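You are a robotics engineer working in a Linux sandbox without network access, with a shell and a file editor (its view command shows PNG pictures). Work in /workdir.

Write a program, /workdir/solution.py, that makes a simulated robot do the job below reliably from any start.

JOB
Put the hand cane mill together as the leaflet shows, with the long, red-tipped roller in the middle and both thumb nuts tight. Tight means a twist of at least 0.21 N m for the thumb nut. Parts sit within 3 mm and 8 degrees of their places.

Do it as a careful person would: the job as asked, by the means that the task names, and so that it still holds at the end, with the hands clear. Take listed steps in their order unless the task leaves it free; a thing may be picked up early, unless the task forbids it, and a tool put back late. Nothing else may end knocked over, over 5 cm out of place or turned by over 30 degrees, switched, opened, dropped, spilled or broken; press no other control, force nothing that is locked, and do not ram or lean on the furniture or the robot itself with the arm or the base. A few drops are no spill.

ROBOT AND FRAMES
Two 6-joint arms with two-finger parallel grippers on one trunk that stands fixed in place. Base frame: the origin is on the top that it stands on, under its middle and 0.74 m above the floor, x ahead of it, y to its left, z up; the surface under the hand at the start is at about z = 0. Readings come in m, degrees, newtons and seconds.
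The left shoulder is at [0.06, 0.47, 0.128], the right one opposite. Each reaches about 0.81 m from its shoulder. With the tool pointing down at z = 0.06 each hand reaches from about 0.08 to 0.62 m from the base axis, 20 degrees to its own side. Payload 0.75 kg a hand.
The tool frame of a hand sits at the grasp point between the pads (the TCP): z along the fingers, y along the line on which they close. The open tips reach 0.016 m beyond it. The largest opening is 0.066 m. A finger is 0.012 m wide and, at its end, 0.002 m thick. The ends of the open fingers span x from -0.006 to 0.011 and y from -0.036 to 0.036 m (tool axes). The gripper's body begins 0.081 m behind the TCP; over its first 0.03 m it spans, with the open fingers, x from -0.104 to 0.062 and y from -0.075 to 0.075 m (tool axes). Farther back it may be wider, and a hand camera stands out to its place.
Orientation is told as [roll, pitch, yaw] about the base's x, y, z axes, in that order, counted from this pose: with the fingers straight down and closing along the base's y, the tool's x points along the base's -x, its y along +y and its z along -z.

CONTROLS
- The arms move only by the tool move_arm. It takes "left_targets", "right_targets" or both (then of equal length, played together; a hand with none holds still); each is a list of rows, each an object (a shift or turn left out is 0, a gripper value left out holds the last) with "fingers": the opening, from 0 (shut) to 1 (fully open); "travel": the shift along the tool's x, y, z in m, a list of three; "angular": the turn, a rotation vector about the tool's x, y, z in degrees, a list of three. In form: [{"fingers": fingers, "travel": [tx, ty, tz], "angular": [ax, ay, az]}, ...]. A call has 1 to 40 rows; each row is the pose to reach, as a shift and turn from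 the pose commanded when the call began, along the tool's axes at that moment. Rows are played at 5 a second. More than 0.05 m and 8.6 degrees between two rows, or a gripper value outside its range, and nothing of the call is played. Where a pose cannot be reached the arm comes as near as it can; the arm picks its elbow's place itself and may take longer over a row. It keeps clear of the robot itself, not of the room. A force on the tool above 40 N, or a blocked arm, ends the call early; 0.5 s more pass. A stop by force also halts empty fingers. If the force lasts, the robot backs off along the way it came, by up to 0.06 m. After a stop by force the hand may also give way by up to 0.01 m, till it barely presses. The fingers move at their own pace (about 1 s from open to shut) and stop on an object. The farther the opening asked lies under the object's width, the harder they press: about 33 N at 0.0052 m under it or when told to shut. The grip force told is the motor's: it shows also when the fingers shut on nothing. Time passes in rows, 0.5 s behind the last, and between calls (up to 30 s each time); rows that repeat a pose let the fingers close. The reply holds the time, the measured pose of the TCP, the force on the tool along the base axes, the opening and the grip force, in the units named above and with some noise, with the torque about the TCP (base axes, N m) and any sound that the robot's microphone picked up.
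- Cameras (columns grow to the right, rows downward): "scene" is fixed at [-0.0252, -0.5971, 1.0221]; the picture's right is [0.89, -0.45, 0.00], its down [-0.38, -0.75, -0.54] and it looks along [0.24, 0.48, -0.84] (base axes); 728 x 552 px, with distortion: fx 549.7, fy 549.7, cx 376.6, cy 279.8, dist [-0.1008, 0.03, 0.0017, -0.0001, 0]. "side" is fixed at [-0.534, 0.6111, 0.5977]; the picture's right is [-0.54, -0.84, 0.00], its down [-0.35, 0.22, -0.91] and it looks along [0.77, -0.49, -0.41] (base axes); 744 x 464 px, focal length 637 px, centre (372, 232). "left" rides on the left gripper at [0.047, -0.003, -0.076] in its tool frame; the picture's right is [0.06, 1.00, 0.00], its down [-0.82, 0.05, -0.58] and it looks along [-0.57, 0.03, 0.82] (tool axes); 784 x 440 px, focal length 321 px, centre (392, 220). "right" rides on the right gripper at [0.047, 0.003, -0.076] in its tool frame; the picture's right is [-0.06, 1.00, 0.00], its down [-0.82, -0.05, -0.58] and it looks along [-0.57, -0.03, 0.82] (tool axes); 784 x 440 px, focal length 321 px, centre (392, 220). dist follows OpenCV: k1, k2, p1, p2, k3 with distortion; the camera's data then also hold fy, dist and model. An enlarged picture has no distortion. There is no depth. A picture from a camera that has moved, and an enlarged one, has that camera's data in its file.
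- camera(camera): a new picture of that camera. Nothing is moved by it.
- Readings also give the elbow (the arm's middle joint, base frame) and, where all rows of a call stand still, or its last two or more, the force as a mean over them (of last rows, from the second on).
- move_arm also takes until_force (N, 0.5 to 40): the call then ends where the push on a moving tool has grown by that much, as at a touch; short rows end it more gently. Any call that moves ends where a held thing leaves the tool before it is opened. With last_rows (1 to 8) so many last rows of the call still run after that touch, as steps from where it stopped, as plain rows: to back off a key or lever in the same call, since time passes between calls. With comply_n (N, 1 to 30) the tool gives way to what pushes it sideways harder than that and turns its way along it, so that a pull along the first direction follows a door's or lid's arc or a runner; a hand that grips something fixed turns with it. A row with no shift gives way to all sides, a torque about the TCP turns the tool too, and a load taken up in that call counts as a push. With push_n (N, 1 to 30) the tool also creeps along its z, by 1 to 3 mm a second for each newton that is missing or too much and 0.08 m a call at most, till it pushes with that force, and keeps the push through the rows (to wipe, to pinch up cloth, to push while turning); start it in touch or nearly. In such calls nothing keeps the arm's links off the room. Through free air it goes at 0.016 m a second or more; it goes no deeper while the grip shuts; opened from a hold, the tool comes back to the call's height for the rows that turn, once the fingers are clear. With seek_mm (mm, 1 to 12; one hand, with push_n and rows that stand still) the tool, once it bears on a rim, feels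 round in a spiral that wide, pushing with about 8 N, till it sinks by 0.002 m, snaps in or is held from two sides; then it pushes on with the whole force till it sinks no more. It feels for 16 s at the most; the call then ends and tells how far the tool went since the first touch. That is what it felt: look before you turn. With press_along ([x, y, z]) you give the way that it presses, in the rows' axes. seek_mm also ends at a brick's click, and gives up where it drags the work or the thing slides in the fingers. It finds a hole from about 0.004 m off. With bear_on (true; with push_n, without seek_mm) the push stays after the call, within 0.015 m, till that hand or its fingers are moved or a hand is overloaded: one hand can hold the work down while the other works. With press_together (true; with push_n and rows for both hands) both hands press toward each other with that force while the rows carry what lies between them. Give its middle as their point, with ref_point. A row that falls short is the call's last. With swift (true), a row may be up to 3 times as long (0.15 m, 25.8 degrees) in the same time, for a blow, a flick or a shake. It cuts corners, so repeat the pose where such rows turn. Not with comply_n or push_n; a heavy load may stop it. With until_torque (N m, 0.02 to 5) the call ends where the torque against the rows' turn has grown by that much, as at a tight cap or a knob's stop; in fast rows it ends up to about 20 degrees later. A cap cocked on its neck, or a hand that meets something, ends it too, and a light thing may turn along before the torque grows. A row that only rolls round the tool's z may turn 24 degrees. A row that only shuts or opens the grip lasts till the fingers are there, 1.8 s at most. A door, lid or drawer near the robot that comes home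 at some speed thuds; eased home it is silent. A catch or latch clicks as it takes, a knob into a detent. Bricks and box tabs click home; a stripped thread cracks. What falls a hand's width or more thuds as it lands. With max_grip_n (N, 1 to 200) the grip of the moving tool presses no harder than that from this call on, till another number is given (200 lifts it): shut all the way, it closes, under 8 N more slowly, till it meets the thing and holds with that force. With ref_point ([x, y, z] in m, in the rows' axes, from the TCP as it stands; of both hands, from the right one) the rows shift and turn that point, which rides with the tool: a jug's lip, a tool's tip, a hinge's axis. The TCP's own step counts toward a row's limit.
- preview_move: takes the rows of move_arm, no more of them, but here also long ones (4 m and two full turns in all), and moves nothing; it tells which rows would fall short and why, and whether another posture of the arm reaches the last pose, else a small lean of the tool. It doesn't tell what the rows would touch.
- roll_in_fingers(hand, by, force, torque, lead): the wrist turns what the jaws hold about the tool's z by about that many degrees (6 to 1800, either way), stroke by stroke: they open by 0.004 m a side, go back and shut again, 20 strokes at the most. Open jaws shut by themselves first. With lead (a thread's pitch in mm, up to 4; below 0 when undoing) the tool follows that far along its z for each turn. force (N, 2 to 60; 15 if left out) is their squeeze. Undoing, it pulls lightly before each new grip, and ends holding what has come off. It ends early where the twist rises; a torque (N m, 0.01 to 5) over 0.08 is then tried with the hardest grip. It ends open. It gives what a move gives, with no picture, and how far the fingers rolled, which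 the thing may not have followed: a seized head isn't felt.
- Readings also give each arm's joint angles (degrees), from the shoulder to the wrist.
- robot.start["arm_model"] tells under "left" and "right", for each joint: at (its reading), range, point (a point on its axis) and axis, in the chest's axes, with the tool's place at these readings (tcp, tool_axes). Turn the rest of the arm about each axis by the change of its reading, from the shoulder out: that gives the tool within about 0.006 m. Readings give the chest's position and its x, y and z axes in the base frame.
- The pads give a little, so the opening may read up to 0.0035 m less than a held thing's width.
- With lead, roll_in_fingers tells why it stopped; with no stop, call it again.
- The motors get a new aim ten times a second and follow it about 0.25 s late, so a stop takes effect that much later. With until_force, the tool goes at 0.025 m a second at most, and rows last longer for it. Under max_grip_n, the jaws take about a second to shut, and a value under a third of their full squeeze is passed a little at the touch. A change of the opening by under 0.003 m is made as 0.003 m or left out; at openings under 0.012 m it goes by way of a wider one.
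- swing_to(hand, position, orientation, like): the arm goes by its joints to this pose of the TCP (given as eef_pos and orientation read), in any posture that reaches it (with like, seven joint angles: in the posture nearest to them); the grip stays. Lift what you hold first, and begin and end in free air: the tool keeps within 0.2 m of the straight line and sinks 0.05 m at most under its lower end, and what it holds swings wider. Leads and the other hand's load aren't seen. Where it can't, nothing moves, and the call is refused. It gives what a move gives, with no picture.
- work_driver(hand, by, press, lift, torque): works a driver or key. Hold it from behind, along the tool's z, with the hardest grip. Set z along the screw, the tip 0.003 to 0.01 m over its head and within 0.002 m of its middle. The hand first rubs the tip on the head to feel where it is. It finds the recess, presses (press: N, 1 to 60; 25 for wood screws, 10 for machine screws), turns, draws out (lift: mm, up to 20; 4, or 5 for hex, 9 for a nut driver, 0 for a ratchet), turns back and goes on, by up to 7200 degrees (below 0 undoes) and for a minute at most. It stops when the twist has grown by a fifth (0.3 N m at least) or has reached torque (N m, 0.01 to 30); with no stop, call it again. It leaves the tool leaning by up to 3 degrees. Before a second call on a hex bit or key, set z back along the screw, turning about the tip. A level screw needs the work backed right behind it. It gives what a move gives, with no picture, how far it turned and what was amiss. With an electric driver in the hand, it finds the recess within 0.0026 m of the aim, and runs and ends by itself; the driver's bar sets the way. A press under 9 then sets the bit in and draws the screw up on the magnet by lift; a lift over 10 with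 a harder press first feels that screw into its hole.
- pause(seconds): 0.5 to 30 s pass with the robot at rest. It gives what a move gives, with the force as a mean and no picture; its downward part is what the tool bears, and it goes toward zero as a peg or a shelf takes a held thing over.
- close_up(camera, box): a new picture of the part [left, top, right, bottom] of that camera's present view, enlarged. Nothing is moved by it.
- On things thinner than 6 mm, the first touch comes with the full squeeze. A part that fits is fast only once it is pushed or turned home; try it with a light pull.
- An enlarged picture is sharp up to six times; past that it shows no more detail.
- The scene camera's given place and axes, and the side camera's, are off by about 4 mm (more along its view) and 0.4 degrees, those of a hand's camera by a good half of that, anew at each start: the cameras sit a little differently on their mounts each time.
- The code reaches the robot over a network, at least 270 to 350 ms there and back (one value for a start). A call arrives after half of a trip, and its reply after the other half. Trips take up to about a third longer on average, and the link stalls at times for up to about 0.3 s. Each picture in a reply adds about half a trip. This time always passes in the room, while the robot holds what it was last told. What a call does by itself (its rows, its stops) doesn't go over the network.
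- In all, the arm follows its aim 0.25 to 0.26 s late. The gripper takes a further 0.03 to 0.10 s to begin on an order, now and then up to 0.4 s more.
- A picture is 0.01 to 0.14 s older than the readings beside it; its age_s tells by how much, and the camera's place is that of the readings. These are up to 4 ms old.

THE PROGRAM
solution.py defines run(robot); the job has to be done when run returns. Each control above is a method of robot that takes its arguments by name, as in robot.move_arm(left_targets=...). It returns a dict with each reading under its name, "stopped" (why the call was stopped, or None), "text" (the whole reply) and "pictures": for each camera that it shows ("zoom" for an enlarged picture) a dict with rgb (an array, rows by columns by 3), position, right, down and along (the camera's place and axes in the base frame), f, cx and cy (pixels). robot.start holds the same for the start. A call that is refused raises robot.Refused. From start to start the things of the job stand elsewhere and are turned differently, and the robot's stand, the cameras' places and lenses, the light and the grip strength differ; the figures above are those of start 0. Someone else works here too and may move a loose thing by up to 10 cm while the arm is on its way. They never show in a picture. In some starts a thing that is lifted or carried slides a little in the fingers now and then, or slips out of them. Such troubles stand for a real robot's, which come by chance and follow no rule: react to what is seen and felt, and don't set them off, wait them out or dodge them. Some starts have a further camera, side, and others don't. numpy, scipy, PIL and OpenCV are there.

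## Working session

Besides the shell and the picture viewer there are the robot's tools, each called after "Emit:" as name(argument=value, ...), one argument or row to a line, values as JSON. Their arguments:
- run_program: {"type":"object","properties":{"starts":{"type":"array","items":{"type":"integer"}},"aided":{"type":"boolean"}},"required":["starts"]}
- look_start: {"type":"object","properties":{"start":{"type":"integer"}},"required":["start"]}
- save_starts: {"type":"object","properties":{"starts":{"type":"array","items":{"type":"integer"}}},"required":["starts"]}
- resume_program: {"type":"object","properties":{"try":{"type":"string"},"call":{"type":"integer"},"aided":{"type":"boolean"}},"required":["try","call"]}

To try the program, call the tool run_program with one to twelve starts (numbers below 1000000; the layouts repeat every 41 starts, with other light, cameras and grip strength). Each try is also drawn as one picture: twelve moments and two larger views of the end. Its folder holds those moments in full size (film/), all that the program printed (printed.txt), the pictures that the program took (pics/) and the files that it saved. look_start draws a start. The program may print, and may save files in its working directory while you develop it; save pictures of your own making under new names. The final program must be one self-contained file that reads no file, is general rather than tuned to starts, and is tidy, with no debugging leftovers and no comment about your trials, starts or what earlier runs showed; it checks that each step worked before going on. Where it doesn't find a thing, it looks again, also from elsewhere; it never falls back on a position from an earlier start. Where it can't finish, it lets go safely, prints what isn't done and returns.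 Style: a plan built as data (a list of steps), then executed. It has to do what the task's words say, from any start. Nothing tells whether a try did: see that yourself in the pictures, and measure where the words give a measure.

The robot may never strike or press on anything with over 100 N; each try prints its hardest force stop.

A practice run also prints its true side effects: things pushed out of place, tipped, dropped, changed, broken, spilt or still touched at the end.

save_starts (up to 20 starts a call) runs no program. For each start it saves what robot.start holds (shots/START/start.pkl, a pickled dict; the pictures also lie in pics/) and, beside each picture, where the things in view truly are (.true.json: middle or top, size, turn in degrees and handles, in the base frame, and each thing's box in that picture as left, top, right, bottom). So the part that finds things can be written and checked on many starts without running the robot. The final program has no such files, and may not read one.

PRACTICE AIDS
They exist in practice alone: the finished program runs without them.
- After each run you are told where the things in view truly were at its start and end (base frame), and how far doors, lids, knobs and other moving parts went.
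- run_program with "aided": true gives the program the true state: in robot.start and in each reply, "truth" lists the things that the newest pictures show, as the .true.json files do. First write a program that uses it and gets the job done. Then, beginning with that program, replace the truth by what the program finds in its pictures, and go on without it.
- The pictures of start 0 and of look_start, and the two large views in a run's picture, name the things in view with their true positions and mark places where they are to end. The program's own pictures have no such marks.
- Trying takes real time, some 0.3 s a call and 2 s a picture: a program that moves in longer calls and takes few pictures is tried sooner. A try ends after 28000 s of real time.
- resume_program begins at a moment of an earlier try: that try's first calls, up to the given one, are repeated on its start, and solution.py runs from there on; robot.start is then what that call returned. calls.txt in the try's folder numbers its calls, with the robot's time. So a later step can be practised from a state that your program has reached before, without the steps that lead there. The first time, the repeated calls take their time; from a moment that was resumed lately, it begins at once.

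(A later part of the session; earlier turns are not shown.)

```bash
cd /workdir; cat src/4_arms.py src/5_world.py
```

```text
# ---------------------------------------------------------------- cameras and arms

class Camera:
    """A fixed camera; `errors` says how far it sits from where it is said to be."""
    doubt = spread(5, 0.5)

    def __init__(self, robot, name):
        self.robot, self.name = robot, name
        self.errors = np.zeros(len(self.doubt))

    def picture(self, box=None):
        if box is None:
            return Picture(self.robot.camera(camera=self.name)['pictures'][self.name])
        return Picture(self.robot.close_up(camera=self.name, box=[float(v) for v in box])['pictures']['zoom'])

    def view(self, picture, change=0):
        """The pose from which a picture was truly taken."""
        return nudge(picture.read_pose, self.errors + change)

    def view_rates(self, picture):
        view = self.view(picture)
        return np.column_stack([twist_from(view, self.view(picture, change)) / 1e-5
                                for change in 1e-5 * np.eye(len(self.errors))])

    def blockers(self):
        """What always stands in its way, in its own frame."""
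        return []

    def correct(self, change):
        self.errors = self.errors + change


UPPER_ARM, CROOK, FOREARM, HAND = math.hypot(60, 300), math.degrees(math.atan2(60, 300)), 300, 200
FULL_GAP = 66
JOINT_LOW, JOINT_HIGH = np.array([-64, -98, 27, -120, 12, -169]), np.array([75.5, 66, 168, 120, 123, 169])
JOINT_EASE = np.array([4, 10, 22, 40, 15, 8])       # so near a limit a posture counts as strained
JOINT_LEVER = np.array([8, 8, 5, 3.5, 3.5, 1.3])    # mm that the hand moves per degree


class Arm(Camera):
    """An arm and its camera.  Its errors are joint offsets and twists of its foot and its camera."""
    doubt = np.r_[1.2, 0.5, 0.6, 3.5, 1.2, 3.5, spread((4, 4, 1), 0.35), spread(2.5, 0.25)]

    def __init__(self, robot, name):
        super().__init__(robot, name)
        self.side = -1 if name == 'left' else 1
        self.shoulder = shift(60, -470 * self.side, 128)
        self.lag = np.zeros(6)      # what the joints trail by, beyond sag and friction
        self.aim = None             # the commanded pose, to which rows are relative
        self.astray = True          # whether that pose is known only roughly
        self.load = None
        self.note(robot.start)
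        self.lens = inverse(self.read_pose) @ Picture(robot.start['pictures'][name]).read_pose

    def links(self, joints):
        """Poses of the elbow, the wrist and the tool, seen from the shoulder."""
        q = np.moveaxis(joints, -1, 0)
        elbow = spin(Z, self.side * q[0]) @ spin(Y, q[1]) @ shift(60, 0, 300) @ spin(Y, q[2] - 90)
        wrist = elbow @ shift(FOREARM) @ spin(X, self.side * q[3]) @ spin(Y, q[4]) @ spin(X, self.side * q[5])
        return elbow, wrist, wrist @ shift(HAND) @ spin(Y, 90)

    def solve(self, tool):
        """Joints for tool poses seen from the shoulder; not a number where out of reach."""
        x, y, z = np.moveaxis(tool[..., :3, 3] - HAND * tool[..., :3, Z], -1, 0)
        span = np.sqrt(x * x + y * y + z * z)
        with np.errstate(invalid='ignore'):
            rise = np.arccos((UPPER_ARM ** 2 + span ** 2 - FOREARM ** 2) / (2 * UPPER_ARM * span))
            bend = np.arccos((UPPER_ARM ** 2 + FOREARM ** 2 - span ** 2) / (2 * UPPER_ARM * FOREARM))
        waist = np.degrees(np.arctan2(y, x))
        shoulder = np.degrees(np.arctan2(np.hypot(x, y), z) - rise) - CROOK
        elbow = 180 + CROOK - np.degrees(bend)
        rest = spin(Y, 90 - shoulder - elbow) @ spin(Z, -waist) @ tool @ spin(Y, -90)
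        return np.stack([self.side * waist, shoulder, elbow,
                         self.side * np.degrees(np.arctan2(rest[..., 1, 0], -rest[..., 2, 0])),
                         np.degrees(np.arccos(np.clip(rest[..., 0, 0], -1, 1))),
                         self.side * np.degrees(np.arctan2(rest[..., 0, 1], rest[..., 0, 2]))], -1)

    @property
    def foot(self):
        return nudge(self.shoulder, self.errors[6:12])

    @property
    def mount(self):
        return nudge(self.lens, self.errors[12:])

    def pose_at(self, joints):
        """Where the tool truly is when the joints read so."""
        return self.foot @ self.links(joints + self.errors[:6])[-1]

    def joints_for(self, tool):
        return self.solve(inverse(self.foot) @ tool) - self.errors[:6]

    @property
    def pose(self):
        return self.pose_at(self.joints)

    def view(self, picture, change=0):
        errors = self.errors + change
        joints = self.solve(inverse(self.shoulder) @ picture.read_pose @ inverse(self.lens))
        tool = nudge(self.shoulder, errors[6:12]) @ self.links(joints + errors[:6])[-1]
        return tool @ nudge(self.lens, errors[12:])

    def blockers(self):
        tool = inverse(self.mount)
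        held = [(self.load.kind.shape, tool @ self.load.in_hand)] if self.load else []
        return [(FINGER, tool @ pose) for pose in finger_poses(self.gap)] + held

    @staticmethod
    def strain(joints):
        """0 for an easy posture, more near the limits and infinite beyond them."""
        slack = np.minimum(joints - JOINT_LOW, JOINT_HIGH - joints) / JOINT_EASE
        return np.where((slack > 0).all(-1), (np.clip(1 - slack, 0, 1) ** 2).sum(-1), np.inf)

    def note(self, reply):
        roll, pitch, yaw = reply[self.name + '_orientation']
        place = shift(*np.multiply(reply[self.name + '_eef_pos'], 1000))
        self.read_pose = place @ spin(Z, yaw) @ spin(Y, pitch) @ spin(X, roll) @ DOWNWARD
        self.joints = self.solve(inverse(self.shoulder) @ self.read_pose)
        self.gap = 1000 * reply[self.name + '_finger_gap']
        return reply

    def lose_aim(self):
        self.aim, self.astray = self.read_pose, True

    def swing(self, joints):
        """Goes to a posture by the robot's own means, after which the commanded pose is known."""
        aim = self.shoulder @ self.links(joints)[-1]
        angles = Rotation.from_matrix((aim @ DOWNWARD)[:3, :3]).as_euler('xyz', degrees=True)
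        reply = self.note(self.robot.swing_to(hand=self.name, position=(aim[:3, 3] / 1000).tolist(),
                                              orientation=angles.tolist(), like=np.insert(joints, 2, 0).tolist()))
        self.aim, self.astray = aim, False
        self.check(reply)

    def check(self, reply):
        if reply['stopped'] or 'out of reach' in reply['text']:
            self.lose_aim()
            raise Trouble(f"{self.name} arm stopped: {reply['stopped'] or 'out of reach'}")

    def send(self, aims, **settings):
        rows = []
        for aim in aims:
            twist = twist_from(IDENTITY, inverse(self.aim) @ aim)
            rows.append(dict(travel=(twist[:3] / 1000).tolist(), angular=np.degrees(twist[3:]).tolist(), **settings))
        reply = self.note(self.robot.move_arm(**{self.name + '_targets': rows}))
        self.aim = aims[-1]
        self.check(reply)

    def set_gap(self, gap):
        self.send([self.aim] * 2, fingers=float(np.clip(gap / FULL_GAP, 0, 1)))

    def roll(self, gap, degrees, **limits):
        """Sets the fingers and rolls the hand; gives the twist that it ends with, or None if a limit ended it."""
        angles = np.linspace(0, degrees, int(abs(degrees) / 23) + 2)[1:]
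        rows = [dict(fingers=gap / FULL_GAP)] * 2 + [dict(angular=[0, 0, float(angle)]) for angle in angles]
        reply = self.note(self.robot.move_arm(**{self.name + '_targets': rows}, **limits))
        if reply['stopped']:
            return self.lose_aim()
        self.aim = self.aim @ spin(Z, degrees)
        return reply[self.name + '_wrist_torque'][Z]

    def roll_to(self, gap, angle, **limits):
        return self.roll(gap, angle - self.side * self.joints[5], **limits)

    def play(self, path, heading, learn=True):
        """Runs through postures, leading each joint by its sag and its friction."""
        sag = 0.0036 * (np.linalg.norm(self.links(path)[1][:, :2, 3], axis=1, keepdims=True) - 80)
        centre = path - self.lag - sag * (0, 1, 0, 0, 0, 0) - (0, 0, 0.45, 0, 0, 0)
        friction = (0.15, 0.55, 0.5, 0.15, 0.15, 0.1) + sag * (0, 0.4, 0, 0, 0, 0)
        way = heading * JOINT_LEVER
        led = centre + friction * np.clip(way / (0.1 * np.abs(way).max() + 1e-9), -1, 1)
        self.send(self.shoulder @ self.links(np.r_[led, led[[-1, -1]], centre[-1:]])[-1])
        if learn:
            self.lag = self.lag + 0.4 * np.clip(self.joints - path[-1], -1.5, 1.5)

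    def travel(self, joints):
        """A smooth move, straight in the joints."""
        start, change = self.joints, joints - self.joints
        poses = self.pose_at(start + np.linspace(0, 1, 9)[:, None] * change)
        steps = np.array([twist_from(a, b) for a, b in zip(poses, poses[1:])])
        rows = 8 * max(np.linalg.norm(steps[:, :3], axis=1).max() / 21,
                       np.degrees(np.linalg.norm(steps[:, 3:], axis=1)).max() / 4.4)
        pieces = int(rows / 33) + 1
        time = np.linspace(0, 1, int(rows / pieces) + 4)[1:, None]
        for piece in range(pieces):
            self.play(start + change * (piece + time * time * (3 - 2 * time)) / pieces, change)

    def glide(self, tool, pace=5, learn=True):
        """A slow move along a straight line, at `pace` mm a row."""
        twist = twist_from(tool, self.pose)
        turn = np.degrees(np.linalg.norm(twist[3:]))
        if turn < 1:
            twist[3:] = 0
        rows = min(36, int(max(np.linalg.norm(twist[:3]) / pace, turn / 2.5)) + 1)
        path = self.joints_for(np.array([nudge(tool, twist * left) for left in np.linspace(1, 0, rows + 1)]))
        if np.isnan(path).any() or np.abs(np.diff(path, axis=0)).max() > 12:
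            raise Trouble(f'{self.name} arm cannot move straight there')
        self.play(path[1:], path[-1] - path[0], learn)
# ---------------------------------------------------------------- what is known

ON_TABLE = spread((3, 3, 0.1), (0.1, 0.1, 3))
IN_HAND = spread((2.5, 1, 3), (1.2, 3, 3))     # in the tool's axes


class Thing:
    clarity = 0
    def __init__(self, kind, pose):
        self.kind, self.pose = kind, pose
        self.in_hand = None     # its pose in the tool's frame, while it is held
        self.clarity = 0        # the support with which it was last seen there
        self.fitted = False

    def correct(self, change):
        self.pose = nudge(self.pose, change)


class World:
    """A Kalman filter over the errors of arms and cameras and the poses of things."""

    def __init__(self, cameras):
        self.covariance, self.slots, self.things = np.zeros((0, 0)), {}, []
        for camera in cameras:
            self.doubt(camera, camera.doubt)

    def doubt(self, member, deviations):
        """Sets aside how sure the filter was of a camera or thing."""
        if member not in self.slots:
            self.slots[member] = slice(len(self.covariance), len(self.covariance) + len(deviations))
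            self.covariance = block_diag(self.covariance, np.eye(len(deviations)))
        slot = self.slots[member]
        self.covariance[slot], self.covariance[:, slot] = 0, 0
        self.covariance[slot, slot] = np.diag(deviations ** 2)

    def add(self, kind, pose, deviations=ON_TABLE):
        thing = Thing(kind, pose)
        self.things.append(thing)
        self.doubt(thing, deviations)
        return thing

    def of_kind(self, kind):
        return [thing for thing in self.things if thing.kind is kind]

    def solids(self, but=None):
        """The (shape, pose) of all that is not in a hand."""
        return [(STAND, IDENTITY)] + [(thing.kind.shape, thing.pose) for thing in self.things
                                      if thing is not but and thing.in_hand is None]

    def blockers(self, camera, view, but=None):
        back = inverse(view)
        return [(shape, back @ pose) for shape, pose in self.solids(but)] + camera.blockers()

    def expect(self, camera, picture, thing, view_rates):
        """A thing's pose in the camera's frame, its rates of change and its covariance."""
        view = camera.view(picture)
        axes, carry = np.kron(np.eye(2), view[:3, :3].T), np.eye(6)
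        carry[:3, 3:] = np.cross(thing.pose[:3, 3] - view[:3, 3], np.eye(3))
        rates = np.zeros((6, len(self.covariance)))
        rates[:, self.slots[camera]], rates[:, self.slots[thing]] = -axes @ carry @ view_rates, axes
        noise = carry @ np.diag(spread(0.15, 0.04) ** 2) @ carry.T + np.diag(spread(0.1, 0.15) ** 2)
        return inverse(view) @ thing.pose, rates, rates @ self.covariance @ rates.T + axes @ noise @ axes.T

    def observe(self, camera, picture, thing, view_rates, turns=(0,)):
        """Matches a thing, trying these turns about its axis, and learns from a good match."""
        pose, rates, covariance = self.expect(camera, picture, thing, view_rates)
        blockers = self.blockers(camera, camera.view(picture), thing)
        tries = [(match(picture, thing.kind.shape, pose @ spin(Z, turn), covariance, blockers), turn) for turn in turns]
        found, turn = max(tries, key=lambda pair: pair[0].merit if pair[0] else -1)
        if not found or found.support < thing.kind.seen or found.surprise > 4.5 or found.length < 50:
            return None
        thing.pose = thing.pose @ spin(Z, turn)
        gain = self.covariance @ rates.T @ inverse(covariance)
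        after = inverse(inverse(covariance) + found.information)
        self.covariance = self.covariance - gain @ (covariance - after) @ gain.T
        change = gain @ twist_from(pose @ spin(Z, turn), found.pose)
        for member, slot in self.slots.items():
            member.correct(change[slot])
        return found

    def look(self, camera, target=None, turns=(0,), picture=None):
        """Takes a picture, learns from the landmarks in it, and gives the match of the target."""
        picture = picture or camera.picture()
        view_rates, back = camera.view_rates(picture), inverse(camera.view(picture))
        slot = self.slots[camera]
        self.covariance[slot, slot] += np.diag((0.005 * camera.doubt) ** 2)
        sizes = {thing: Outline(picture, thing.kind.shape, back @ thing.pose, camera.blockers(), 40).length
                 for thing in self.things
                 if thing.in_hand is None and thing is not target and thing.kind not in (LEAFLET, BLOCK)}
        for thing in sorted(sizes, key=lambda thing: (thing.kind is not BASE, -sizes[thing]))[:6]:
            if sizes[thing] > 80:
                self.observe(camera, picture, thing, view_rates)
        return target and self.observe(camera, picture, target, view_rates, turns)

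    def look_at_load(self, arm):
        """Measures how a held part sits in the fingers, which it may have slid in."""
        picture, part = arm.picture(), arm.load
        shape, tool = part.kind.shape, inverse(arm.mount)
        axes = np.kron(np.eye(2), tool[:3, :3])

        def fit(pose):
            return match(picture, shape, pose, axes @ np.diag(IN_HAND ** 2) @ axes.T, arm.blockers()[:2])

        found = fit(tool @ part.in_hand)
        if not found or found.support < max(part.kind.seen, 0.8 * part.clarity):
            far = min(48, shape.radius)
            x, z, angle = np.mgrid[-far:far:2, -12:far / 2:2, -45:46:2.5].reshape(3, -1)
            poses = tool @ shift(x, 0, z + 11) @ spin(Y, angle) @ shift(z=-11) @ part.in_hand
            for other in map(fit, leaders(shape, poses, rough_fits(picture, shape, poses, 1.5), 5, 6)):
                if other and (not found or other.support > found.support + 0.08):
                    found = other
        if not found or found.support < part.kind.seen:
            return None
        part.in_hand, part.clarity = arm.mount @ found.pose, found.support
        self.look(arm, picture=picture)
        part.in_hand = arm.mount @ found.pose
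        return found
```

```bash
cd /workdir; cat src/7_planning.py; cat dev.py mock.py dry.py build.py last.py
```

```text
# ---------------------------------------------------------------- planning

TIGHT, ROOMY, WIDE = 2, 7, 18   # margins round obstacles
BACK_OFF = 55                   # how far from a grasp the hand comes in and goes out


class Relief:
    """The height of all that stands on the table."""
    CELL, CORNER, CELLS = 2, np.array([-300, -1200]), np.array([650, 1200])

    def __init__(self, solids):
        self.height = np.zeros(self.CELLS, np.float32)
        for shape, pose in solids:
            back = inverse(pose)
            for solid, planes in zip(shape.solids, shape.planes):
                cells = self.cells(apply(pose, solid.points))
                box = tuple(slice(low, high + 1) for low, high in zip(cells.min(0), cells.max(0)))
                places = np.moveaxis(np.mgrid[box], 0, -1) * self.CELL + self.CORNER
                enter, leave = pierce(planes, apply(back, np.insert(places, Z, 2000, -1)), -back[:3, Z])
                self.height[box] = np.maximum(self.height[box], np.where(leave > enter, 2000 - enter, 0))
        self.levels = {}

    def cells(self, points):
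        return np.clip(((points[..., :2] - self.CORNER) / self.CELL + 0.5).astype(int), 0, self.CELLS - 1)

    def touches(self, points, margin):
        """For each set of points, whether one of them comes within the margin of something."""
        if margin not in self.levels:
            disc = cv2.getStructuringElement(cv2.MORPH_ELLIPSE, (2 * round(margin / self.CELL) + 1,) * 2)
            grown = cv2.dilate(self.height, disc)
            self.levels[margin] = grown + np.float32({TIGHT: 0.3, ROOMY: 0.3, WIDE: WIDE}[margin])
        cells = self.cells(points)
        return (points[..., Z] < self.levels[margin][cells[..., 0], cells[..., 1]]).any(-1)

    def free_spots(self):
        """Places on the table, and the room round each."""
        room = cv2.distanceTransform((self.height < 1).astype(np.uint8), cv2.DIST_L2, 5) * self.CELL
        spots = np.mgrid[130:520:10, -520:521:10].reshape(2, -1).T
        return spots, room[tuple(self.cells(spots).T)]


def forearm_points(arm, joints):
    """Points along the underside of the forearm."""
    elbow, wrist, _ = arm.links(joints)
    share = np.linspace(0, 1, 8)[:, None]
    line = elbow[..., None, :3, 3] * share + wrist[..., None, :3, 3] * (1 - share)
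    return line + arm.shoulder[:3, 3] - (0, 0, 25)


def opening(grip):
    return min(FULL_GAP, grip.width + 18)


@dataclass(eq=False)
class Site:
    """Where a part lies or is to go."""
    poses: np.ndarray       # of the part, all as good as each other
    way: tuple              # offsets through which it is carried there, or away backwards
    max_tilt: float = 52


def table_site(kind, pose):
    return Site(pose @ spin(Z, np.arange(kind.turns) * 360 / kind.turns), ((0, 0, 32), (0, 0, 0)))


def grip_costs(arm, site, holds, kind, relief):
    """For each pose of a site and each grip, how awkward it is; infinite if impossible."""
    tools = site.poses[:, None] @ np.array([grip.pose for grip in holds])
    tilt, slope = 180 - lean(tools), np.abs(90 - lean(tools, Y))
    costs = (tilt / kind.easy_tilt) ** 2 + (slope / 10) ** 2 + [grip.cost for grip in holds]
    costs[(tilt > site.max_tilt) | (slope > 25)] = np.inf
    for column, grip in enumerate(holds):
        rows = np.flatnonzero(np.isfinite(costs[:, column]))
        tool = tools[rows, column]
        poses = np.stack([shift(*offset) @ tool for offset in site.way]
                         + [tool @ shift(z=-BACK_OFF * share) for share in (0.4, 1)], 1)
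        joints = arm.joints_for(poses)
        cost = 0.5 * arm.strain(joints).max(1) + 0.05 * (joints[:, 0, 5] / 90) ** 2
        cost[~(np.ptp(joints[..., 5], axis=1) < 90)] = np.inf
        good = np.isfinite(cost)
        points = apply(poses[good], hand_skin(opening(grip), 7))
        blocked = relief.touches(points, TIGHT) | relief.touches(forearm_points(arm, joints[good]), WIDE)
        cramped = relief.touches(points[..., hand_skin(opening(grip), 7)[:, Z] < 0, :], ROOMY)
        cost[good] += np.where(blocked.any(1), np.inf, 0.6 * cramped.any(1))
        costs[rows, column] += cost
    return costs


def relay_sites(kind, arms, relief):
    """Free places where a part can be put down, to be taken by the other hand or another way."""
    spots, room = relief.free_spots()
    offsets = np.array([spots - arm.shoulder[:2, 3] for arm in arms])
    reach, waist = np.linalg.norm(offsets, axis=2), np.abs(np.degrees(np.arctan2(offsets[..., Y], offsets[..., X])))
    shared = (np.maximum(reach - 520, 0) + 8 * np.maximum(waist - 71, 0)).max(0)
    own = np.abs(reach - 420) + 3 * np.maximum(waist - 45, 0)
    sites = []
    for rest in kind.rests[:2]:
        size = np.linalg.norm(apply(rest, kind.shape.corners)[:, :2], axis=1).max()
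        turns = range(0, 360, 30) if lean(rest) > 1 or kind.turns < 6 else (0,)
        for demerit, count in ((shared, 6), (own[0], 1), (own[1], 1)):
            order = np.argsort(demerit - 1.5 * np.minimum(room - size, 45))
            order = order[room[order] > size + 12]
            for spot in spots[order[thinned(spots[order], 45, count)]]:
                sites += [table_site(kind, shift(*spot) @ spin(Z, turn) @ rest) for turn in turns]
    return sites


HANDING_ON = 1.2    # cost of putting a part down and taking it again


def best_site(part, arms, goal, relief, holds, start_costs):
    """The first move of the cheapest way to the goal: arm, grip, site and cost.

    start_costs gives for each arm the cost of holding the part now by each of the grips in holds.
    """
    def options(sites, onward):
        for site, rest in zip(sites, onward):
            for arm, start in start_costs.items():
                usable = np.flatnonzero(np.isfinite(start))
                if len(usable) and np.isfinite(rest):
                    costs = grip_costs(arm, site, [holds[i] for i in usable], part.kind, relief).min(0)
                    best = np.argmin(costs + start[usable])
                    yield costs[best] + start[usable[best]] + rest, arm, usable[best], site

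    def cheapest(found):
        return min(found, key=lambda option: option[0], default=(np.inf,))

    direct = cheapest(options([goal], [0]))
    if direct[0] < min(start.min() for start in start_costs.values()) + HANDING_ON:
        return direct
    sites = relay_sites(part.kind, arms, relief)
    table = np.array([[grip_costs(arm, site, part.kind.grips, part.kind, relief).min(0) for arm in arms]
                      for site in [goal] + sites])
    onward = np.r_[0, np.full(len(sites), np.inf)]
    for _ in range(3):
        onward[1:] = HANDING_ON + (table[1:] + (table + onward[:, None, None]).min(0)).min((1, 2))
    return cheapest([direct, *options(sites, onward[1:])])


def route(arm, goal, relief):
    """Postures through which the arm, with what it holds, gets clear to the goal posture."""
    skin = hand_skin(round(arm.gap), 14)
    hand = len(skin)
    if arm.load:
        skin = np.r_[skin, apply(arm.load.in_hand, arm.load.kind.shape.skin(9))]

    def length(a, b):
        return np.linalg.norm((b - a) * JOINT_LEVER, axis=-1)

    def price(a, b):
        count = int(length(a, b) / 10) + 1
        joints = a + (b - a) * ((np.arange(count) + 0.5) / count)[:, None]
        points = apply(arm.pose_at(joints), skin)
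        risk = (1000 * relief.touches(points, TIGHT) + 15 * relief.touches(points, ROOMY)
                + 5 * relief.touches(points, WIDE) + 15 * relief.touches(forearm_points(arm, joints), WIDE)
                + 0.8 * (points[:, :hand, Z].min(1) < 160))
        return length(a, b) * (1 + risk.mean()) + 25

    def vias(end):
        tool, waist = arm.pose_at(end), spin(Z, arm.side * end[0])
        poses = [shift(*(tool[:3, 3] + waist[:3, :3] @ (-inward, 0, up))) @ waist @ spin(Y, -tilt) @ waist.T
                 @ shift(*-tool[:3, 3]) @ tool for up, inward, tilt in
                 itertools.product((0, 35, 75, 125, 180), (0, 50, 110, 180), (0, 22))][1:]
        joints = arm.joints_for(np.array(poses))
        joints = joints[np.isfinite(arm.strain(joints))]
        return [(end, 0)] + [(via, price(end, via)) for via in joints]

    pairs = sorted(((first[1] + last[1] + length(first[0], last[0]), first, last)
                    for first, last in itertools.product(vias(arm.joints), vias(goal))), key=lambda pair: pair[0])
    best, best_price = None, 3000 + pairs[0][0] + 2 * length(arm.joints, goal) + 4000
    for bound, (first, out), (last, back) in pairs[:400]:
        if bound > best_price:
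            break
        total = out + back + price(first, last)
        if total < best_price:
            best, best_price = [first] * bool(out) + [last] * bool(back) + [goal], total
    if best is None:
        raise Trouble(f'no free way for the {arm.name} arm')
    return best


def viewpoint(arm, point, relief, ranges, slant=15, heading=None):
    """Cost and posture of the best view of a point, about `slant` off the vertical."""
    yaw, tilt, reach = np.array(list(itertools.product(range(0, 360, 15), (-20, 0, 15, 30, 45), ranges))).T
    spot = arm.mount[:3, 3] + reach[:, None] * spin(Y, -14)[:3, Z]
    turn = spin(Z, yaw + RANDOM.uniform(0, 15)) @ spin(Y, tilt) @ DOWNWARD
    turn = np.concatenate([turn, turn @ spin(Z, 180), turn @ spin(Z, 90), turn @ spin(Z, -90)])
    tools = shift(*point) @ turn @ np.tile(shift(*-spot.T), (4, 1, 1))
    joints = arm.joints_for(tools)
    costs = (arm.strain(joints) + ((180 - lean(tools @ spin(Y, -14)) - slant) / 20) ** 2
             + np.tile(reach / ranges[0], 4) + np.linalg.norm((joints - arm.joints) * JOINT_LEVER, axis=1) / 600)
    if heading is not None:
        costs += ((joints[:, 5] - heading) / 25) ** 2
    for i in np.argsort(costs)[:min(60, np.isfinite(costs).sum())]:
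        points = np.r_[apply(tools[i], hand_skin(FULL_GAP, 14)), forearm_points(arm, joints[i])]
        if not relief.touches(points, WIDE):
            return costs[i], joints[i]
    return np.inf, None
"""development harness: recording, truth, overlays, checkpoints, mock robot"""
import os
for v in ('OMP_NUM_THREADS','OPENBLAS_NUM_THREADS'): os.environ[v]='1'
import sys,pickle,time,traceback,builtins
import numpy as np, cv2
import mill as m
from mill import *
cv2.setNumThreads(1)
np.set_printoptions(suppress=True,linewidth=200,precision=2)
KINDS={k.name:k for k in (BASE,BLOCK,LEAFLET,SHORT,LONG,TUBE,PLATE,NUT,BUSH,GEAR,CRANK)}
class Rec:
    def __init__(s,robot): s.r=robot; s.start=robot.start; s.Refused=robot.Refused; s.n=0; s.truth=robot.start.get('truth'); s.f=open('log.txt','w'); s.last=robot.start; s.wall=time.time()
    def __getattr__(s,n):
        if n.startswith('__'): raise AttributeError(n)
        def f(**k):
            t0=time.time(); r=getattr(s.r,n)(**k); s.n+=1; t1=time.time(); w=f'[{t0-s.wall:.1f}+{t1-t0:.1f}]'; s.wall=t1
            if r.get('truth'): s.truth=r['truth']
            if 'left_eef_pos' in r: s.last=r
            extra=[l for l in r['text'].split('\n') if not l.startswith(('left_','right_','t:','chest','left joints allow','right joints allow'))] if n not in('camera','close_up') else ''
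            h=k.get('hand') or ('left' if 'left_targets' in k else 'right' if 'right_targets' in k else None); info=k.get('camera','')
            if h and h+'_eef_pos' in r: info=f"{h[0]} {np.array(r[h+'_eef_pos'])*1000} {np.array(r[h+'_orientation'])} gap {r[h+'_finger_gap']*1000:.1f} grip {r[h+'_gripper_force']} F {r[h+'_contact_force']}"
            s.f.write(f"{s.n} {w} {n} t={r.get('t')} {info} {r['stopped'] or ''} {extra or ''}\n"); s.f.flush()
            return r
        return f
    def log(s,*a): s.f.write('   '+' '.join(map(str,a))+'\n'); s.f.flush()
def truth_pose(t):
    k=KINDS[t['name']]; c=np.array(t['centre'])*1000
    if t['tilt']<5: return shift(c[0],c[1],22 if k is TUBE and c[2]>50 else 0)@spin(Z,t['yaw'])@shift(-51.5 if k is CRANK else 0)
    return shift(c[0],c[1])@spin(Z,t['yaw'])@min(k.rests,key=lambda r:abs(lean(r)-t['tilt']))
def draw(picture,things,blockers=(),colour=(255,0,255),im=None):
    im=picture.rgb[...,::-1].copy() if im is None else im
    for shape,pose in things:
        o=Outline(picture,shape,pose,list(blockers),260)
        if len(o.marks):
            for u in o.project(pose)[0]: cv2.circle(im,(int(u[0]*16),int(u[1]*16)),9,colour,-1,cv2.LINE_AA,4)
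    return im
STATE=dict(rec=None,pic=None,im=None,k=0,keep=[])
_match=m.match
def flush():
    if STATE['im'] is not None: cv2.imwrite(f"ov/{STATE['k']:03d}.jpg",STATE['im'],[1,88]); STATE['im']=None
def match(picture,shape,pose,cov,blockers):
    r=_match(picture,shape,pose,cov,blockers); rec=STATE['rec']
    if rec and r and STATE.get('on',True):
        if STATE['pic'] is not picture: flush(); STATE.update(pic=picture,im=picture.rgb[...,::-1].copy(),k=rec.n)
        name=[k.name for k in KINDS.values() if k.shape is shape]; name=name[0] if name else '?'
        rec.log(f"{name}: sup {r.support:.2f} sur {r.surprise:.1f} len {r.length:.0f} d",twist_from(pose,r.pose)*[1,1,1,57.3,57.3,57.3])
        draw(picture,[(shape,r.pose)],blockers,(255,0,255) if r.support>(KINDS[name].seen if name in KINDS else .4) else (0,255,255),STATE['im'])
    return r
m.match=match
def start(robot):
    rec=STATE['rec']=Rec(robot); os.makedirs('ov',exist_ok=True)
    def pr(*a,**k): builtins.print(*a,**k); rec.log('>',*a)
    m.print=pr
    return rec
def seed_truth(job,truth,base):
    job.base=job.world.add(BASE,shift(*base),spread((10,10,.05),(.01,.01,2)))
    job.world.add(LEAFLET,shift(base[0]+325,base[1])@spin(Z,-90))
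    for t in truth:
        if t['name']!='leaflet': job.world.add(KINDS[t['name']],truth_pose(t),spread((3,3,.1),(.1,.1,2)))
class P(pickle.Pickler):
    def persistent_id(s,o):
        if isinstance(o,Rec): return ('rec',0)
        if isinstance(o,Kind): return ('kind',o.name)
        if isinstance(o,Step): return ('step',PLAN.index(o))
class U(pickle.Unpickler):
    def persistent_load(s,i): return STATE['rec'] if i[0]=='rec' else KINDS[i[1]] if i[0]=='kind' else PLAN[i[1]]
def checkpoint(job,tag):
    with open(f'ck_{tag}.pkl','wb') as f: P(f).dump(job)
    STATE['rec'].log(f'CHECKPOINT {tag} call {STATE["rec"].n}')
def restore(path): return U(open(path,'rb')).load()

def truth_do(job,step):
    robot=STATE['rec']; w=job.world
    for k in range(3):
        try: return job.do(step)
        except Trouble as e:
            m.print('TROUBLE',e)
            if 'not where' not in str(e): raise
            th=[t for t in robot.camera(camera='scene')['truth'] if t['name']==step.kind.name and t['centre'][2]<.05]
            for p in w.of_kind(step.kind):
                if not p.fitted and th:
                    t=min(th,key=lambda t:distance(np.array(t['centre'][:2])*1000,p.pose[:2,3]))
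                    if distance(np.array(t['centre'][:2])*1000,p.pose[:2,3])<120: p.pose=truth_pose(t)
"""kinematic stand-in: perfect arm, no pictures (vision stubbed)"""
import dev
from dev import *
class Mock:
    class Refused(Exception): pass
    def __init__(s,start):
        s.start=start; s.aim={}; s.gap={'left':.066,'right':.066}; s.t=0; s.calls=0
        for h in s.gap: s.aim[h]=Arm(s,h).read_pose
    def reply(s):
        s.calls+=1; r=dict(stopped=None,text='',t=s.t)
        for h in s.gap:
            a=Arm.__new__(Arm); a.side=-1 if h=='left' else 1; sh=shift(60,-470*a.side,128); q=a.solve(inverse(sh)@s.aim[h]); assert np.isfinite(q).all()
            sag=.0036*(np.linalg.norm(a.links(q)[1][:2,3])-80); M=sh@a.links(q+[0,sag,.45,0,0,0])[-1]
            r[h+'_eef_pos']=M[:3,3]/1000; r[h+'_orientation']=Rotation.from_matrix((M@DOWNWARD)[:3,:3]).as_euler('xyz',degrees=True); r[h+'_finger_gap']=s.gap[h]
        return r
    def swing_to(s,hand,position,orientation,like):
        o=orientation; s.aim[hand]=shift(*np.array(position)*1000)@spin(Z,o[2])@spin(Y,o[1])@spin(X,o[0])@DOWNWARD; s.t+=2; return s.reply()
    def move_arm(s,**k):
        for h in s.gap:
            rows=k.get(h+'_targets')
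            if not rows: continue
            assert len(rows)<=40; prev=np.zeros(6); s.t+=.2*len(rows)+.85
            for w in rows:
                v=np.r_[w['travel'],w['angular']]; d=twist_from(nudge(IDENTITY,prev*[1,1,1,.01745,.01745,.01745]),nudge(IDENTITY,v*[1,1,1,.01745,.01745,.01745]))
                assert np.linalg.norm(d[:3])<.05 and np.degrees(np.linalg.norm(d[3:]))<8.6 and np.linalg.norm(v[3:])<172,(v,prev); prev=v
                if 'fingers' in w: s.gap[h]=w['fingers']*.066 or s.width/1000
            s.aim[h]=s.aim[h]@nudge(IDENTITY,np.r_[v[:3]*1000,np.radians(v[3:])])
        return s.reply()
    def roll_in_fingers(s,**k): return s.reply()
def shots(n):
    import json,glob
    st=pickle.load(open(f'/workdir/shots/{n}/start.pkl','rb')); th={}
    for f in glob.glob(f'/workdir/shots/{n}/pics/*.true.json'):
        for t in json.load(open(f))['things']: th[(t['name'],tuple(t['centre']))]=t
    return st,list(th.values())
import sys,time
from mock import *
import mill as m
def base_of(th):
    b=[t for t in th if t['name']=='draining block']
    l=[t for t in th if t['name']=='leaflet']
    if l: c=np.array(l[0]['centre'][:2])*1000-(321,-3)
    else: c=np.array(b[0]['centre'][:2])*1000-(125,315)
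    return c
def dry(n,verbose=False):
    st,th=shots(n); rb=Mock(st); job=Job(rb); rb.width=20
    class R: support=.7
    m.World.look=lambda s,*a,**k:R
    m.World.look_at_load=lambda s,a:R
    log=[]
    m.print=(lambda *a,**k:print(*a)) if verbose else (lambda *a,**k:log.append(a))
    op=Arm.set_gap
    def sg(s,g):
        if g>0: rb.width=g-18 if g<66 else 49
        op(s,g)
    Arm.set_gap=sg
    c=base_of(th); seed_truth(job,th,c)
    t0=time.time(); out=[]
    try:
        for a in job.arms: a.swing(PARKED)
        job.calibrate(); tc=rb.t
        for step in PLAN:
            log.clear(); job.do(step); out.append(''.join(l[0].split()[3][0] for l in log if str(l[0]).startswith('  picking')))
    except Trouble as e: out.append('TROUBLE '+str(e))
    finally: Arm.set_gap=op
    print(n,np.round(c),len(th),' '.join(out),'t',round(rb.t),'calls',rb.calls,'cpu',round(time.time()-t0),flush=True)
if __name__=='__main__':
    for n in sys.argv[1:]:
        if n!='v': dry(int(n),'v' in sys.argv)
import glob,sys
def text(): return '\n\n'.join(open(f).read() for f in sorted(glob.glob('/workdir/src/*.py')))
if __name__=='__main__':
    open('/workdir/mill.py','w').write(text())
    if 'final' in sys.argv: open('/workdir/solution.py','w').write(text())
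import cv2,glob,numpy as np,sys
run=glob.glob(f'/workdir/runs/{sys.argv[1]}*')[0]; f=sorted(glob.glob(run+'/ov/*.jpg'),key=lambda x:int(x.split('/')[-1][:-4]))
a=sys.argv[2:]; crop=None
if a and ',' in a[-1]: crop=list(map(int,a.pop().split(',')))
f=f[int(a[0]):] if a and int(a[0])<0 else [f'{run}/ov/{int(k):03d}.jpg' for k in a]
print([x.split('/')[-1] for x in f]); ims=[cv2.imread(x) for x in f]
if crop: ims=[cv2.resize(i[crop[1]:crop[3],crop[0]:crop[2]],None,fx=2,fy=2,interpolation=cv2.INTER_CUBIC) for i in ims]
h=max(i.shape[0] for i in ims); w=max(i.shape[1] for i in ims); ims=[cv2.copyMakeBorder(i,0,h-i.shape[0],0,w-i.shape[1],0) for i in ims]
c=max(1,min(len(ims),1600//w))
while len(ims)%c: ims.append(0*ims[0])
cv2.imwrite('/workdir/tmp/v.jpg',np.vstack([np.hstack(ims[i:i+c]) for i in range(0,len(ims),c)]))
```

```bash
cd /workdir; cat src/8_job.py; cat solution.py
```

```text
# ---------------------------------------------------------------- the job

@dataclass(frozen=True)
class Step:
    title: str
    kind: Kind
    y: float                # its place along the mill
    seat: float             # height of its underside when it is home
    entry: float            # and when it first has to be lined up
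    way: tuple              # how it comes there, as offsets from the entry in the mill's axes
    on_shaft: bool = False
    drop: float = 0         # it is let go so far above its seat, to keep the fingertips clear
    twist: float = 0        # N m to tighten it with


OVERHEAD = ((0, 0, 24), (0, 0, 4))
ROLLERS = (('middle', 0, LONG, LONG_ROLLER), ('left', PITCH, SHORT, SHORT_ROLLER), ('right', -PITCH, SHORT, SHORT_ROLLER))
STUDS = (('left', STUD_Y), ('right', -STUD_Y))
PLAN = [
    *(Step(f'{where} roller', kind, y, ROLLER_SEAT, BEARING_TOP,
           ((-48, y / 10, 22), (0, y / 16, 8), (0, 0, 4))) for where, y, kind, _ in ROLLERS),
    *(Step(f'{where} spacer tube', TUBE, y, TUBE_SEAT, STUD_TOP, OVERHEAD) for where, y in STUDS),
    Step('bridge plate', PLATE, 0, PLATE_SEAT, STUD_TOP, ((0, 0, 52), (0, 0, 36), (0, 0, 4))),
    *(Step(f'{where} thumb nut', NUT, y, PLATE_TOP + 7.5, STUD_TOP, OVERHEAD, twist=0.27) for where, y in STUDS),
    *(Step(f'{where} bush', BUSH, y, BUSH_SEAT, ROLLER_SEAT + length, OVERHEAD, True, 4.5)
      for where, y, _, length in ROLLERS),
    *(Step(f'{where} gear', GEAR, y, GEAR_SEAT, ROLLER_SEAT + length, OVERHEAD, True)
      for where, y, _, length in ROLLERS),
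    Step('crank', CRANK, 0, CRANK_SEAT, ROLLER_SEAT + LONG_ROLLER, OVERHEAD, True),
]

PARKED = np.array([-35, -38, 112, 0, 106, 0.])
STROKE = 155
SEARCH_OFFSETS = np.r_[[(0, 0)], circle(1.2, 4), [(0, 0)], circle(2.2, 6, phase=45), circle(3.2, 8)]


class Job:
    def __init__(self, robot):
        self.robot = robot
        self.arms = [Arm(robot, name) for name in ('left', 'right')]
        self.cameras = [Camera(robot, name) for name in ('scene', 'side') if name in robot.start['pictures']]
        self.world = World(self.arms + self.cameras)
        self.base = None
        self.fitted = {}    # the part that each finished step put in

    def relief(self, but=None):
        solids = self.world.solids(but)
        for leaflet in self.world.of_kind(LEAFLET):
            depth = apply(inverse(self.base.pose) @ leaflet.pose, (0, 96, 0))[0, X]
            solids.append((WALL, self.base.pose @ shift(depth)))
        return Relief(solids)

    # ------------------------------------------------------------ moving about

    def go(self, arm, joints):
        """Takes an arm to a posture through free air, with the other one out of the way."""
        for other in self.arms:
            if other is not arm:
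                self.park(other)
        self.follow_route(arm, joints)

    def follow_route(self, arm, joints):
        if arm.astray:
            arm.swing(arm.joints)
        for via in route(arm, joints, self.relief()):
            arm.travel(via)

    def park(self, arm):
        if np.abs(arm.joints - PARKED).max() > 6:
            self.follow_route(arm, PARKED)

    def face(self, point, ranges, arms=None, **wishes):
        """Brings a free hand's camera to bear on a point, and gives that arm."""
        relief = self.relief()
        views = [(*viewpoint(arm, point, relief, ranges, **wishes), arm) for arm in arms or self.arms if not arm.load]
        _, joints, arm = min(views, key=lambda view: view[0])
        if joints is None:
            raise Trouble('no view of ' + str(np.round(point)))
        self.go(arm, joints)
        if arm.gap < FULL_GAP - 2:
            arm.set_gap(FULL_GAP)
        return arm

    def calibrate(self):
        """Shows the mill to each hand's camera from several postures."""
        for arm in self.arms:
            for heading, slant in ((0, 20), (80, 15), (150, 25), (60, 40), (-70, 20), (-20, 35)):
                self.face(apply(self.base.pose, (0, 0, 30))[0], (300, 360, 430), [arm], slant=slant, heading=heading)
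                self.world.look(arm, self.base)

    # ------------------------------------------------------------ where parts go

    def shaft(self, step):
        return next(part for done, part in self.fitted.items() if done.kind in (SHORT, LONG) and done.y == step.y)

    def goal(self, step):
        seat = self.base.pose @ shift(0, step.y, step.seat + step.drop)
        turns = np.arange(step.kind.turns) * 360 / step.kind.turns
        if step.kind in (GEAR, CRANK):
            keyed = inverse(seat) @ self.shaft(step).pose
            turns = math.degrees(math.atan2(keyed[Y, X], keyed[X, X])) + 60 * np.arange(6)
            if step.kind is CRANK:
                turns = turns[np.argsort(np.sin(np.radians(turns)))[:1]]
        elif step.kind is PLATE:
            turns += 90
        above = step.entry - step.seat - step.drop
        way = [self.base.pose[:3, :3] @ offset + (0, 0, above) for offset in step.way]
        return Site(seat @ spin(Z, turns), (*way, (0, 0, 0)), 47)

    def measure_shaft(self, step):
        """Finds how the roller that a part goes onto leans and is turned."""
        roller = self.shaft(step)
        for slant in (18, 28, 10):
            arm = self.face(apply(self.base.pose, (0, step.y, step.entry - 8))[0], (125, 160, 200), slant=slant)
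            self.world.doubt(roller, spread((0.2, 0.2, 0.3), (1, 1, 5)))
            if self.world.look(arm, roller, turns=range(0, 60, 12)):
                return
        raise Trouble('cannot make out the shaft')

    # ------------------------------------------------------------ picking and placing

    def pick(self, step):
        """Takes up the part for a step that is easiest to bring home."""
        goal, options = self.goal(step), []
        for part in self.world.of_kind(step.kind):
            if not part.fitted:
                site, whole = table_site(part.kind, part.pose), self.relief()
                costs = {arm: grip_costs(arm, site, part.kind.grips, part.kind, whole) for arm in self.arms}
                cost, *move = best_site(part, self.arms, goal, self.relief(part), part.kind.grips,
                                        {arm: table.min(0) for arm, table in costs.items()})
                if np.isfinite(cost):
                    arm, index, _ = move
                    turn = inverse(part.pose) @ site.poses[costs[arm][:, index].argmin()]
                    options.append((cost, part, arm, part.kind.grips[index], turn))
        if not options:
            raise Trouble(f'cannot get at a {step.kind.name}')
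        cost, part, arm, grip, turn = min(options, key=lambda option: option[0])
        print(f'  picking with the {arm.name} hand')
        hold = turn @ grip.pose
        self.go(arm, arm.joints_for(part.pose @ hold @ shift(z=-BACK_OFF)))
        arm.set_gap(opening(grip))
        self.world.doubt(part, ON_TABLE)
        if not self.world.look(arm, part):
            raise Trouble(f'the {part.kind.name} is not where it was')
        tool = part.pose @ hold
        arm.glide(tool @ shift(z=-22), 8)
        arm.glide(tool @ shift(z=-5), 5)
        arm.glide(tool, 3)
        in_hand = inverse(arm.pose) @ part.pose
        arm.set_gap(0)
        if abs(arm.gap - grip.width) > 5:
            arm.set_gap(opening(grip))
            arm.glide(tool @ shift(z=-BACK_OFF), 8)
            raise Trouble(f'missed the {part.kind.name}')
        arm.load, arm.grip = part, grip
        part.in_hand = shift(y=-(in_hand @ hold)[Y, 3]) @ in_hand
        self.check_load(arm)
        arm.glide(shift(z=32) @ tool, 5)
        return arm

    def check_load(self, arm):
        if arm.gap < arm.grip.width - 6 or not self.world.look_at_load(arm):
            raise Trouble(f'lost sight of the {arm.load.kind.name} in the hand')
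        print('    in hand', twist_from(arm.grip.pose @ IDENTITY, inverse(arm.load.in_hand))[:3], 180 - lean(inverse(arm.load.in_hand)))

    def carry(self, arm, pose, pace=5, learn=True):
        """Moves the held part straight to a pose; gives how far from it it ends."""
        arm.glide(pose @ inverse(arm.load.in_hand), pace, learn)
        if arm.gap < arm.grip.width - 6:
            raise Trouble(f'the {arm.load.kind.name} slipped out')
        return (arm.pose @ arm.load.in_hand)[:3, 3] - pose[:3, 3]

    def line_up(self, arm, pose):
        """Brings the underside of the held part to a pose as nearly as the joints allow."""
        for _ in range(5):
            askew = arm.pose @ arm.load.in_hand
            tool = pose @ inverse(arm.load.in_hand)
            swing = (askew[:3, 3] - arm.pose[:3, 3]) - (pose[:3, 3] - tool[:3, 3])
            aim = shift(*-swing) @ pose if np.linalg.norm(swing) < 1.5 else pose
            self.carry(arm, aim, 3)
            miss = (arm.pose @ arm.load.in_hand)[:3, 3] - pose[:3, 3]
            if np.linalg.norm(miss[:2]) < 0.55 and abs(miss[Z]) < 1.5:
                break

    def bring(self, arm, site):
        """Carries the held part to the start of a site's way; gives the pose that it is to end in."""
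        part = arm.load
        costs = grip_costs(arm, site, [self.present_grip(arm)], part.kind, self.relief())[:, 0]
        if not np.isfinite(costs.min()):
            raise Trouble('no way to put it there')
        pose = site.poses[costs.argmin()]
        self.go(arm, arm.joints_for(shift(*site.way[0]) @ pose @ inverse(part.in_hand)))
        self.check_load(arm)
        return pose

    @staticmethod
    def present_grip(arm):
        return Grip(inverse(arm.load.in_hand), arm.grip.width, 0)

    def let_go(self, arm):
        part = arm.load
        part.pose = arm.pose @ part.in_hand
        arm.set_gap(opening(arm.grip))
        arm.load = part.in_hand = None
        arm.glide(arm.pose @ shift(z=-BACK_OFF), 7)

    def put_down(self, arm, site):
        part, pose = arm.load, self.bring(arm, site)
        self.carry(arm, shift(z=12) @ pose)
        self.line_up(arm, shift(z=4) @ pose)
        self.carry(arm, shift(z=-2) @ pose, 1.5, learn=False)
        self.let_go(arm)
        part.pose = pose
        self.world.doubt(part, ON_TABLE)
        if not self.world.look(arm, part):
            raise Trouble(f'the {part.kind.name} did not stay where it was put')

    def insert(self, arm, step, site):
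        """Lowers the held part home, hopping about a little wherever it catches."""
        part, home = arm.load, self.bring(arm, site)
        top = step.entry - step.seat - step.drop
        aside = np.zeros(3)
        if step.on_shaft:
            tip = apply(self.shaft(step).pose, (0, 0, step.entry - ROLLER_SEAT))[0]
            aside[:2] = (tip - home[:3, 3])[:2]

        def level(height, offset=(0, 0)):
            return shift(*offset, height) @ shift(*aside * np.clip(height / top, 0, 1)) @ home

        for offset in site.way[1:-2]:
            self.carry(arm, shift(*offset) @ home)
        if len(site.way) > 3:
            self.check_load(arm)
        height, bottom = top + 4, 0
        for hop, offset in enumerate(SEARCH_OFFSETS):
            self.line_up(arm, level(height, offset))
            while True:
                aim = max(height - 11, bottom - 4)
                reached = aim + self.carry(arm, level(aim, offset), 2.5, learn=False)[Z]
                print(f'    hop {hop} aim {aim:.1f} reached {reached:.1f}')
                if reached < bottom + 1.5:
                    return
                if reached > height - 2:
                    break
                height = reached
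            height = reached + 4
        raise Trouble(f'the {part.kind.name} will not go home')

    def tighten(self, step):
        """Spins a nut down its stud with a light grip, then twists it tight with a firm one."""
        over = self.base.pose @ shift(0, step.y, PLATE_TOP + 24) @ DOWNWARD
        tools = over @ spin(Z, np.arange(0, 360, 15))
        postures = [(arm, arm.joints_for(tools @ shift(z=-30))) for arm in self.arms]
        arm, joints = min(postures, key=lambda pair: pair[0].strain(pair[1]).min())
        start = np.argmin(np.abs(arm.side * joints[:, 5] + STROKE))
        self.go(arm, joints[start])
        arm.set_gap(44)
        for _ in range(2):
            arm.glide(tools[start], 4)
        for _ in range(12):
            if arm.roll_to(0, STROKE, until_torque=0.12, max_grip_n=11) is None:
                break
            arm.roll_to(44, -STROKE)
        arm.roll_to(44, -60)
        twist = 0
        for _ in range(7):
            twist = max(twist, arm.roll(0, 2.5, max_grip_n=200) or 0)
            if twist > 0.37:
                break
        print(f'  twist {twist} N m')
        arm.set_gap(44)
        arm.glide(arm.pose @ shift(z=-BACK_OFF), 7)
        return arm

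    def confirm(self, arm, step, part, site):
        """Looks whether the part sits where it should."""
        seat = self.base.pose @ shift(0, step.y, step.seat)
        part.pose[:3, 3] = seat[:3, 3]
        self.world.doubt(part, spread((0.7, 0.7, 2.5), (1.5, 1.5, 4)))
        found = self.world.look(arm, part)
        print('    confirm', found and round(found.support, 2), np.round(part.pose[:3, 3] - seat[:3, 3], 1), lean(part.pose).round(1))

    def do(self, step):
        print(step.title)
        if step.on_shaft:
            self.measure_shaft(step)
        while True:
            arm = self.pick(step)
            part, goal = arm.load, self.goal(step)
            self.check_load(arm)
            if part.kind is PLATE and abs(inverse(part.in_hand)[X, 3]) > 8:
                arm.glide(shift(z=-25) @ arm.pose, 3, False)
                self.let_go(arm)
                part.pose = shift(*part.pose[:2, 3]) @ spin(Z, math.degrees(math.atan2(part.pose[Y, X], part.pose[X, X])))
                self.world.doubt(part, 2 * ON_TABLE)
                self.world.look(arm, part)
                continue
            cost, *move = best_site(part, self.arms, goal, self.relief(), [self.present_grip(arm)], {arm: np.zeros(1)})
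            if not np.isfinite(cost):
                raise Trouble('nowhere to put it')
            if move[-1] is goal:
                break
            self.put_down(arm, move[-1])
        self.insert(arm, step, goal)
        self.let_go(arm)
        self.confirm(arm, step, part, goal)
        if step.twist:
            arm = self.tighten(step)
            part.pose = shift(z=-7.5) @ part.pose
            self.world.doubt(part, spread((0.7, 0.7, 2.5), (1.5, 1.5, 15)))
            print(self.world.look(arm, part).support, part.pose[:3, 3])
        part.fitted, self.fitted[step] = True, part
import sys,time,os; sys.path.insert(0,'/workdir')
def run(robot):
    t0=time.time()
    for k in range(3): robot.pause(seconds=10)
    t1=time.time()
    x=0
    for i in range(30000000): x+=i
    print(round(t0%10000,1),round(t1-t0,1),round(time.time()-t1,1),os.cpu_count(),len(os.sched_getaffinity(0)),os.getpid())
```

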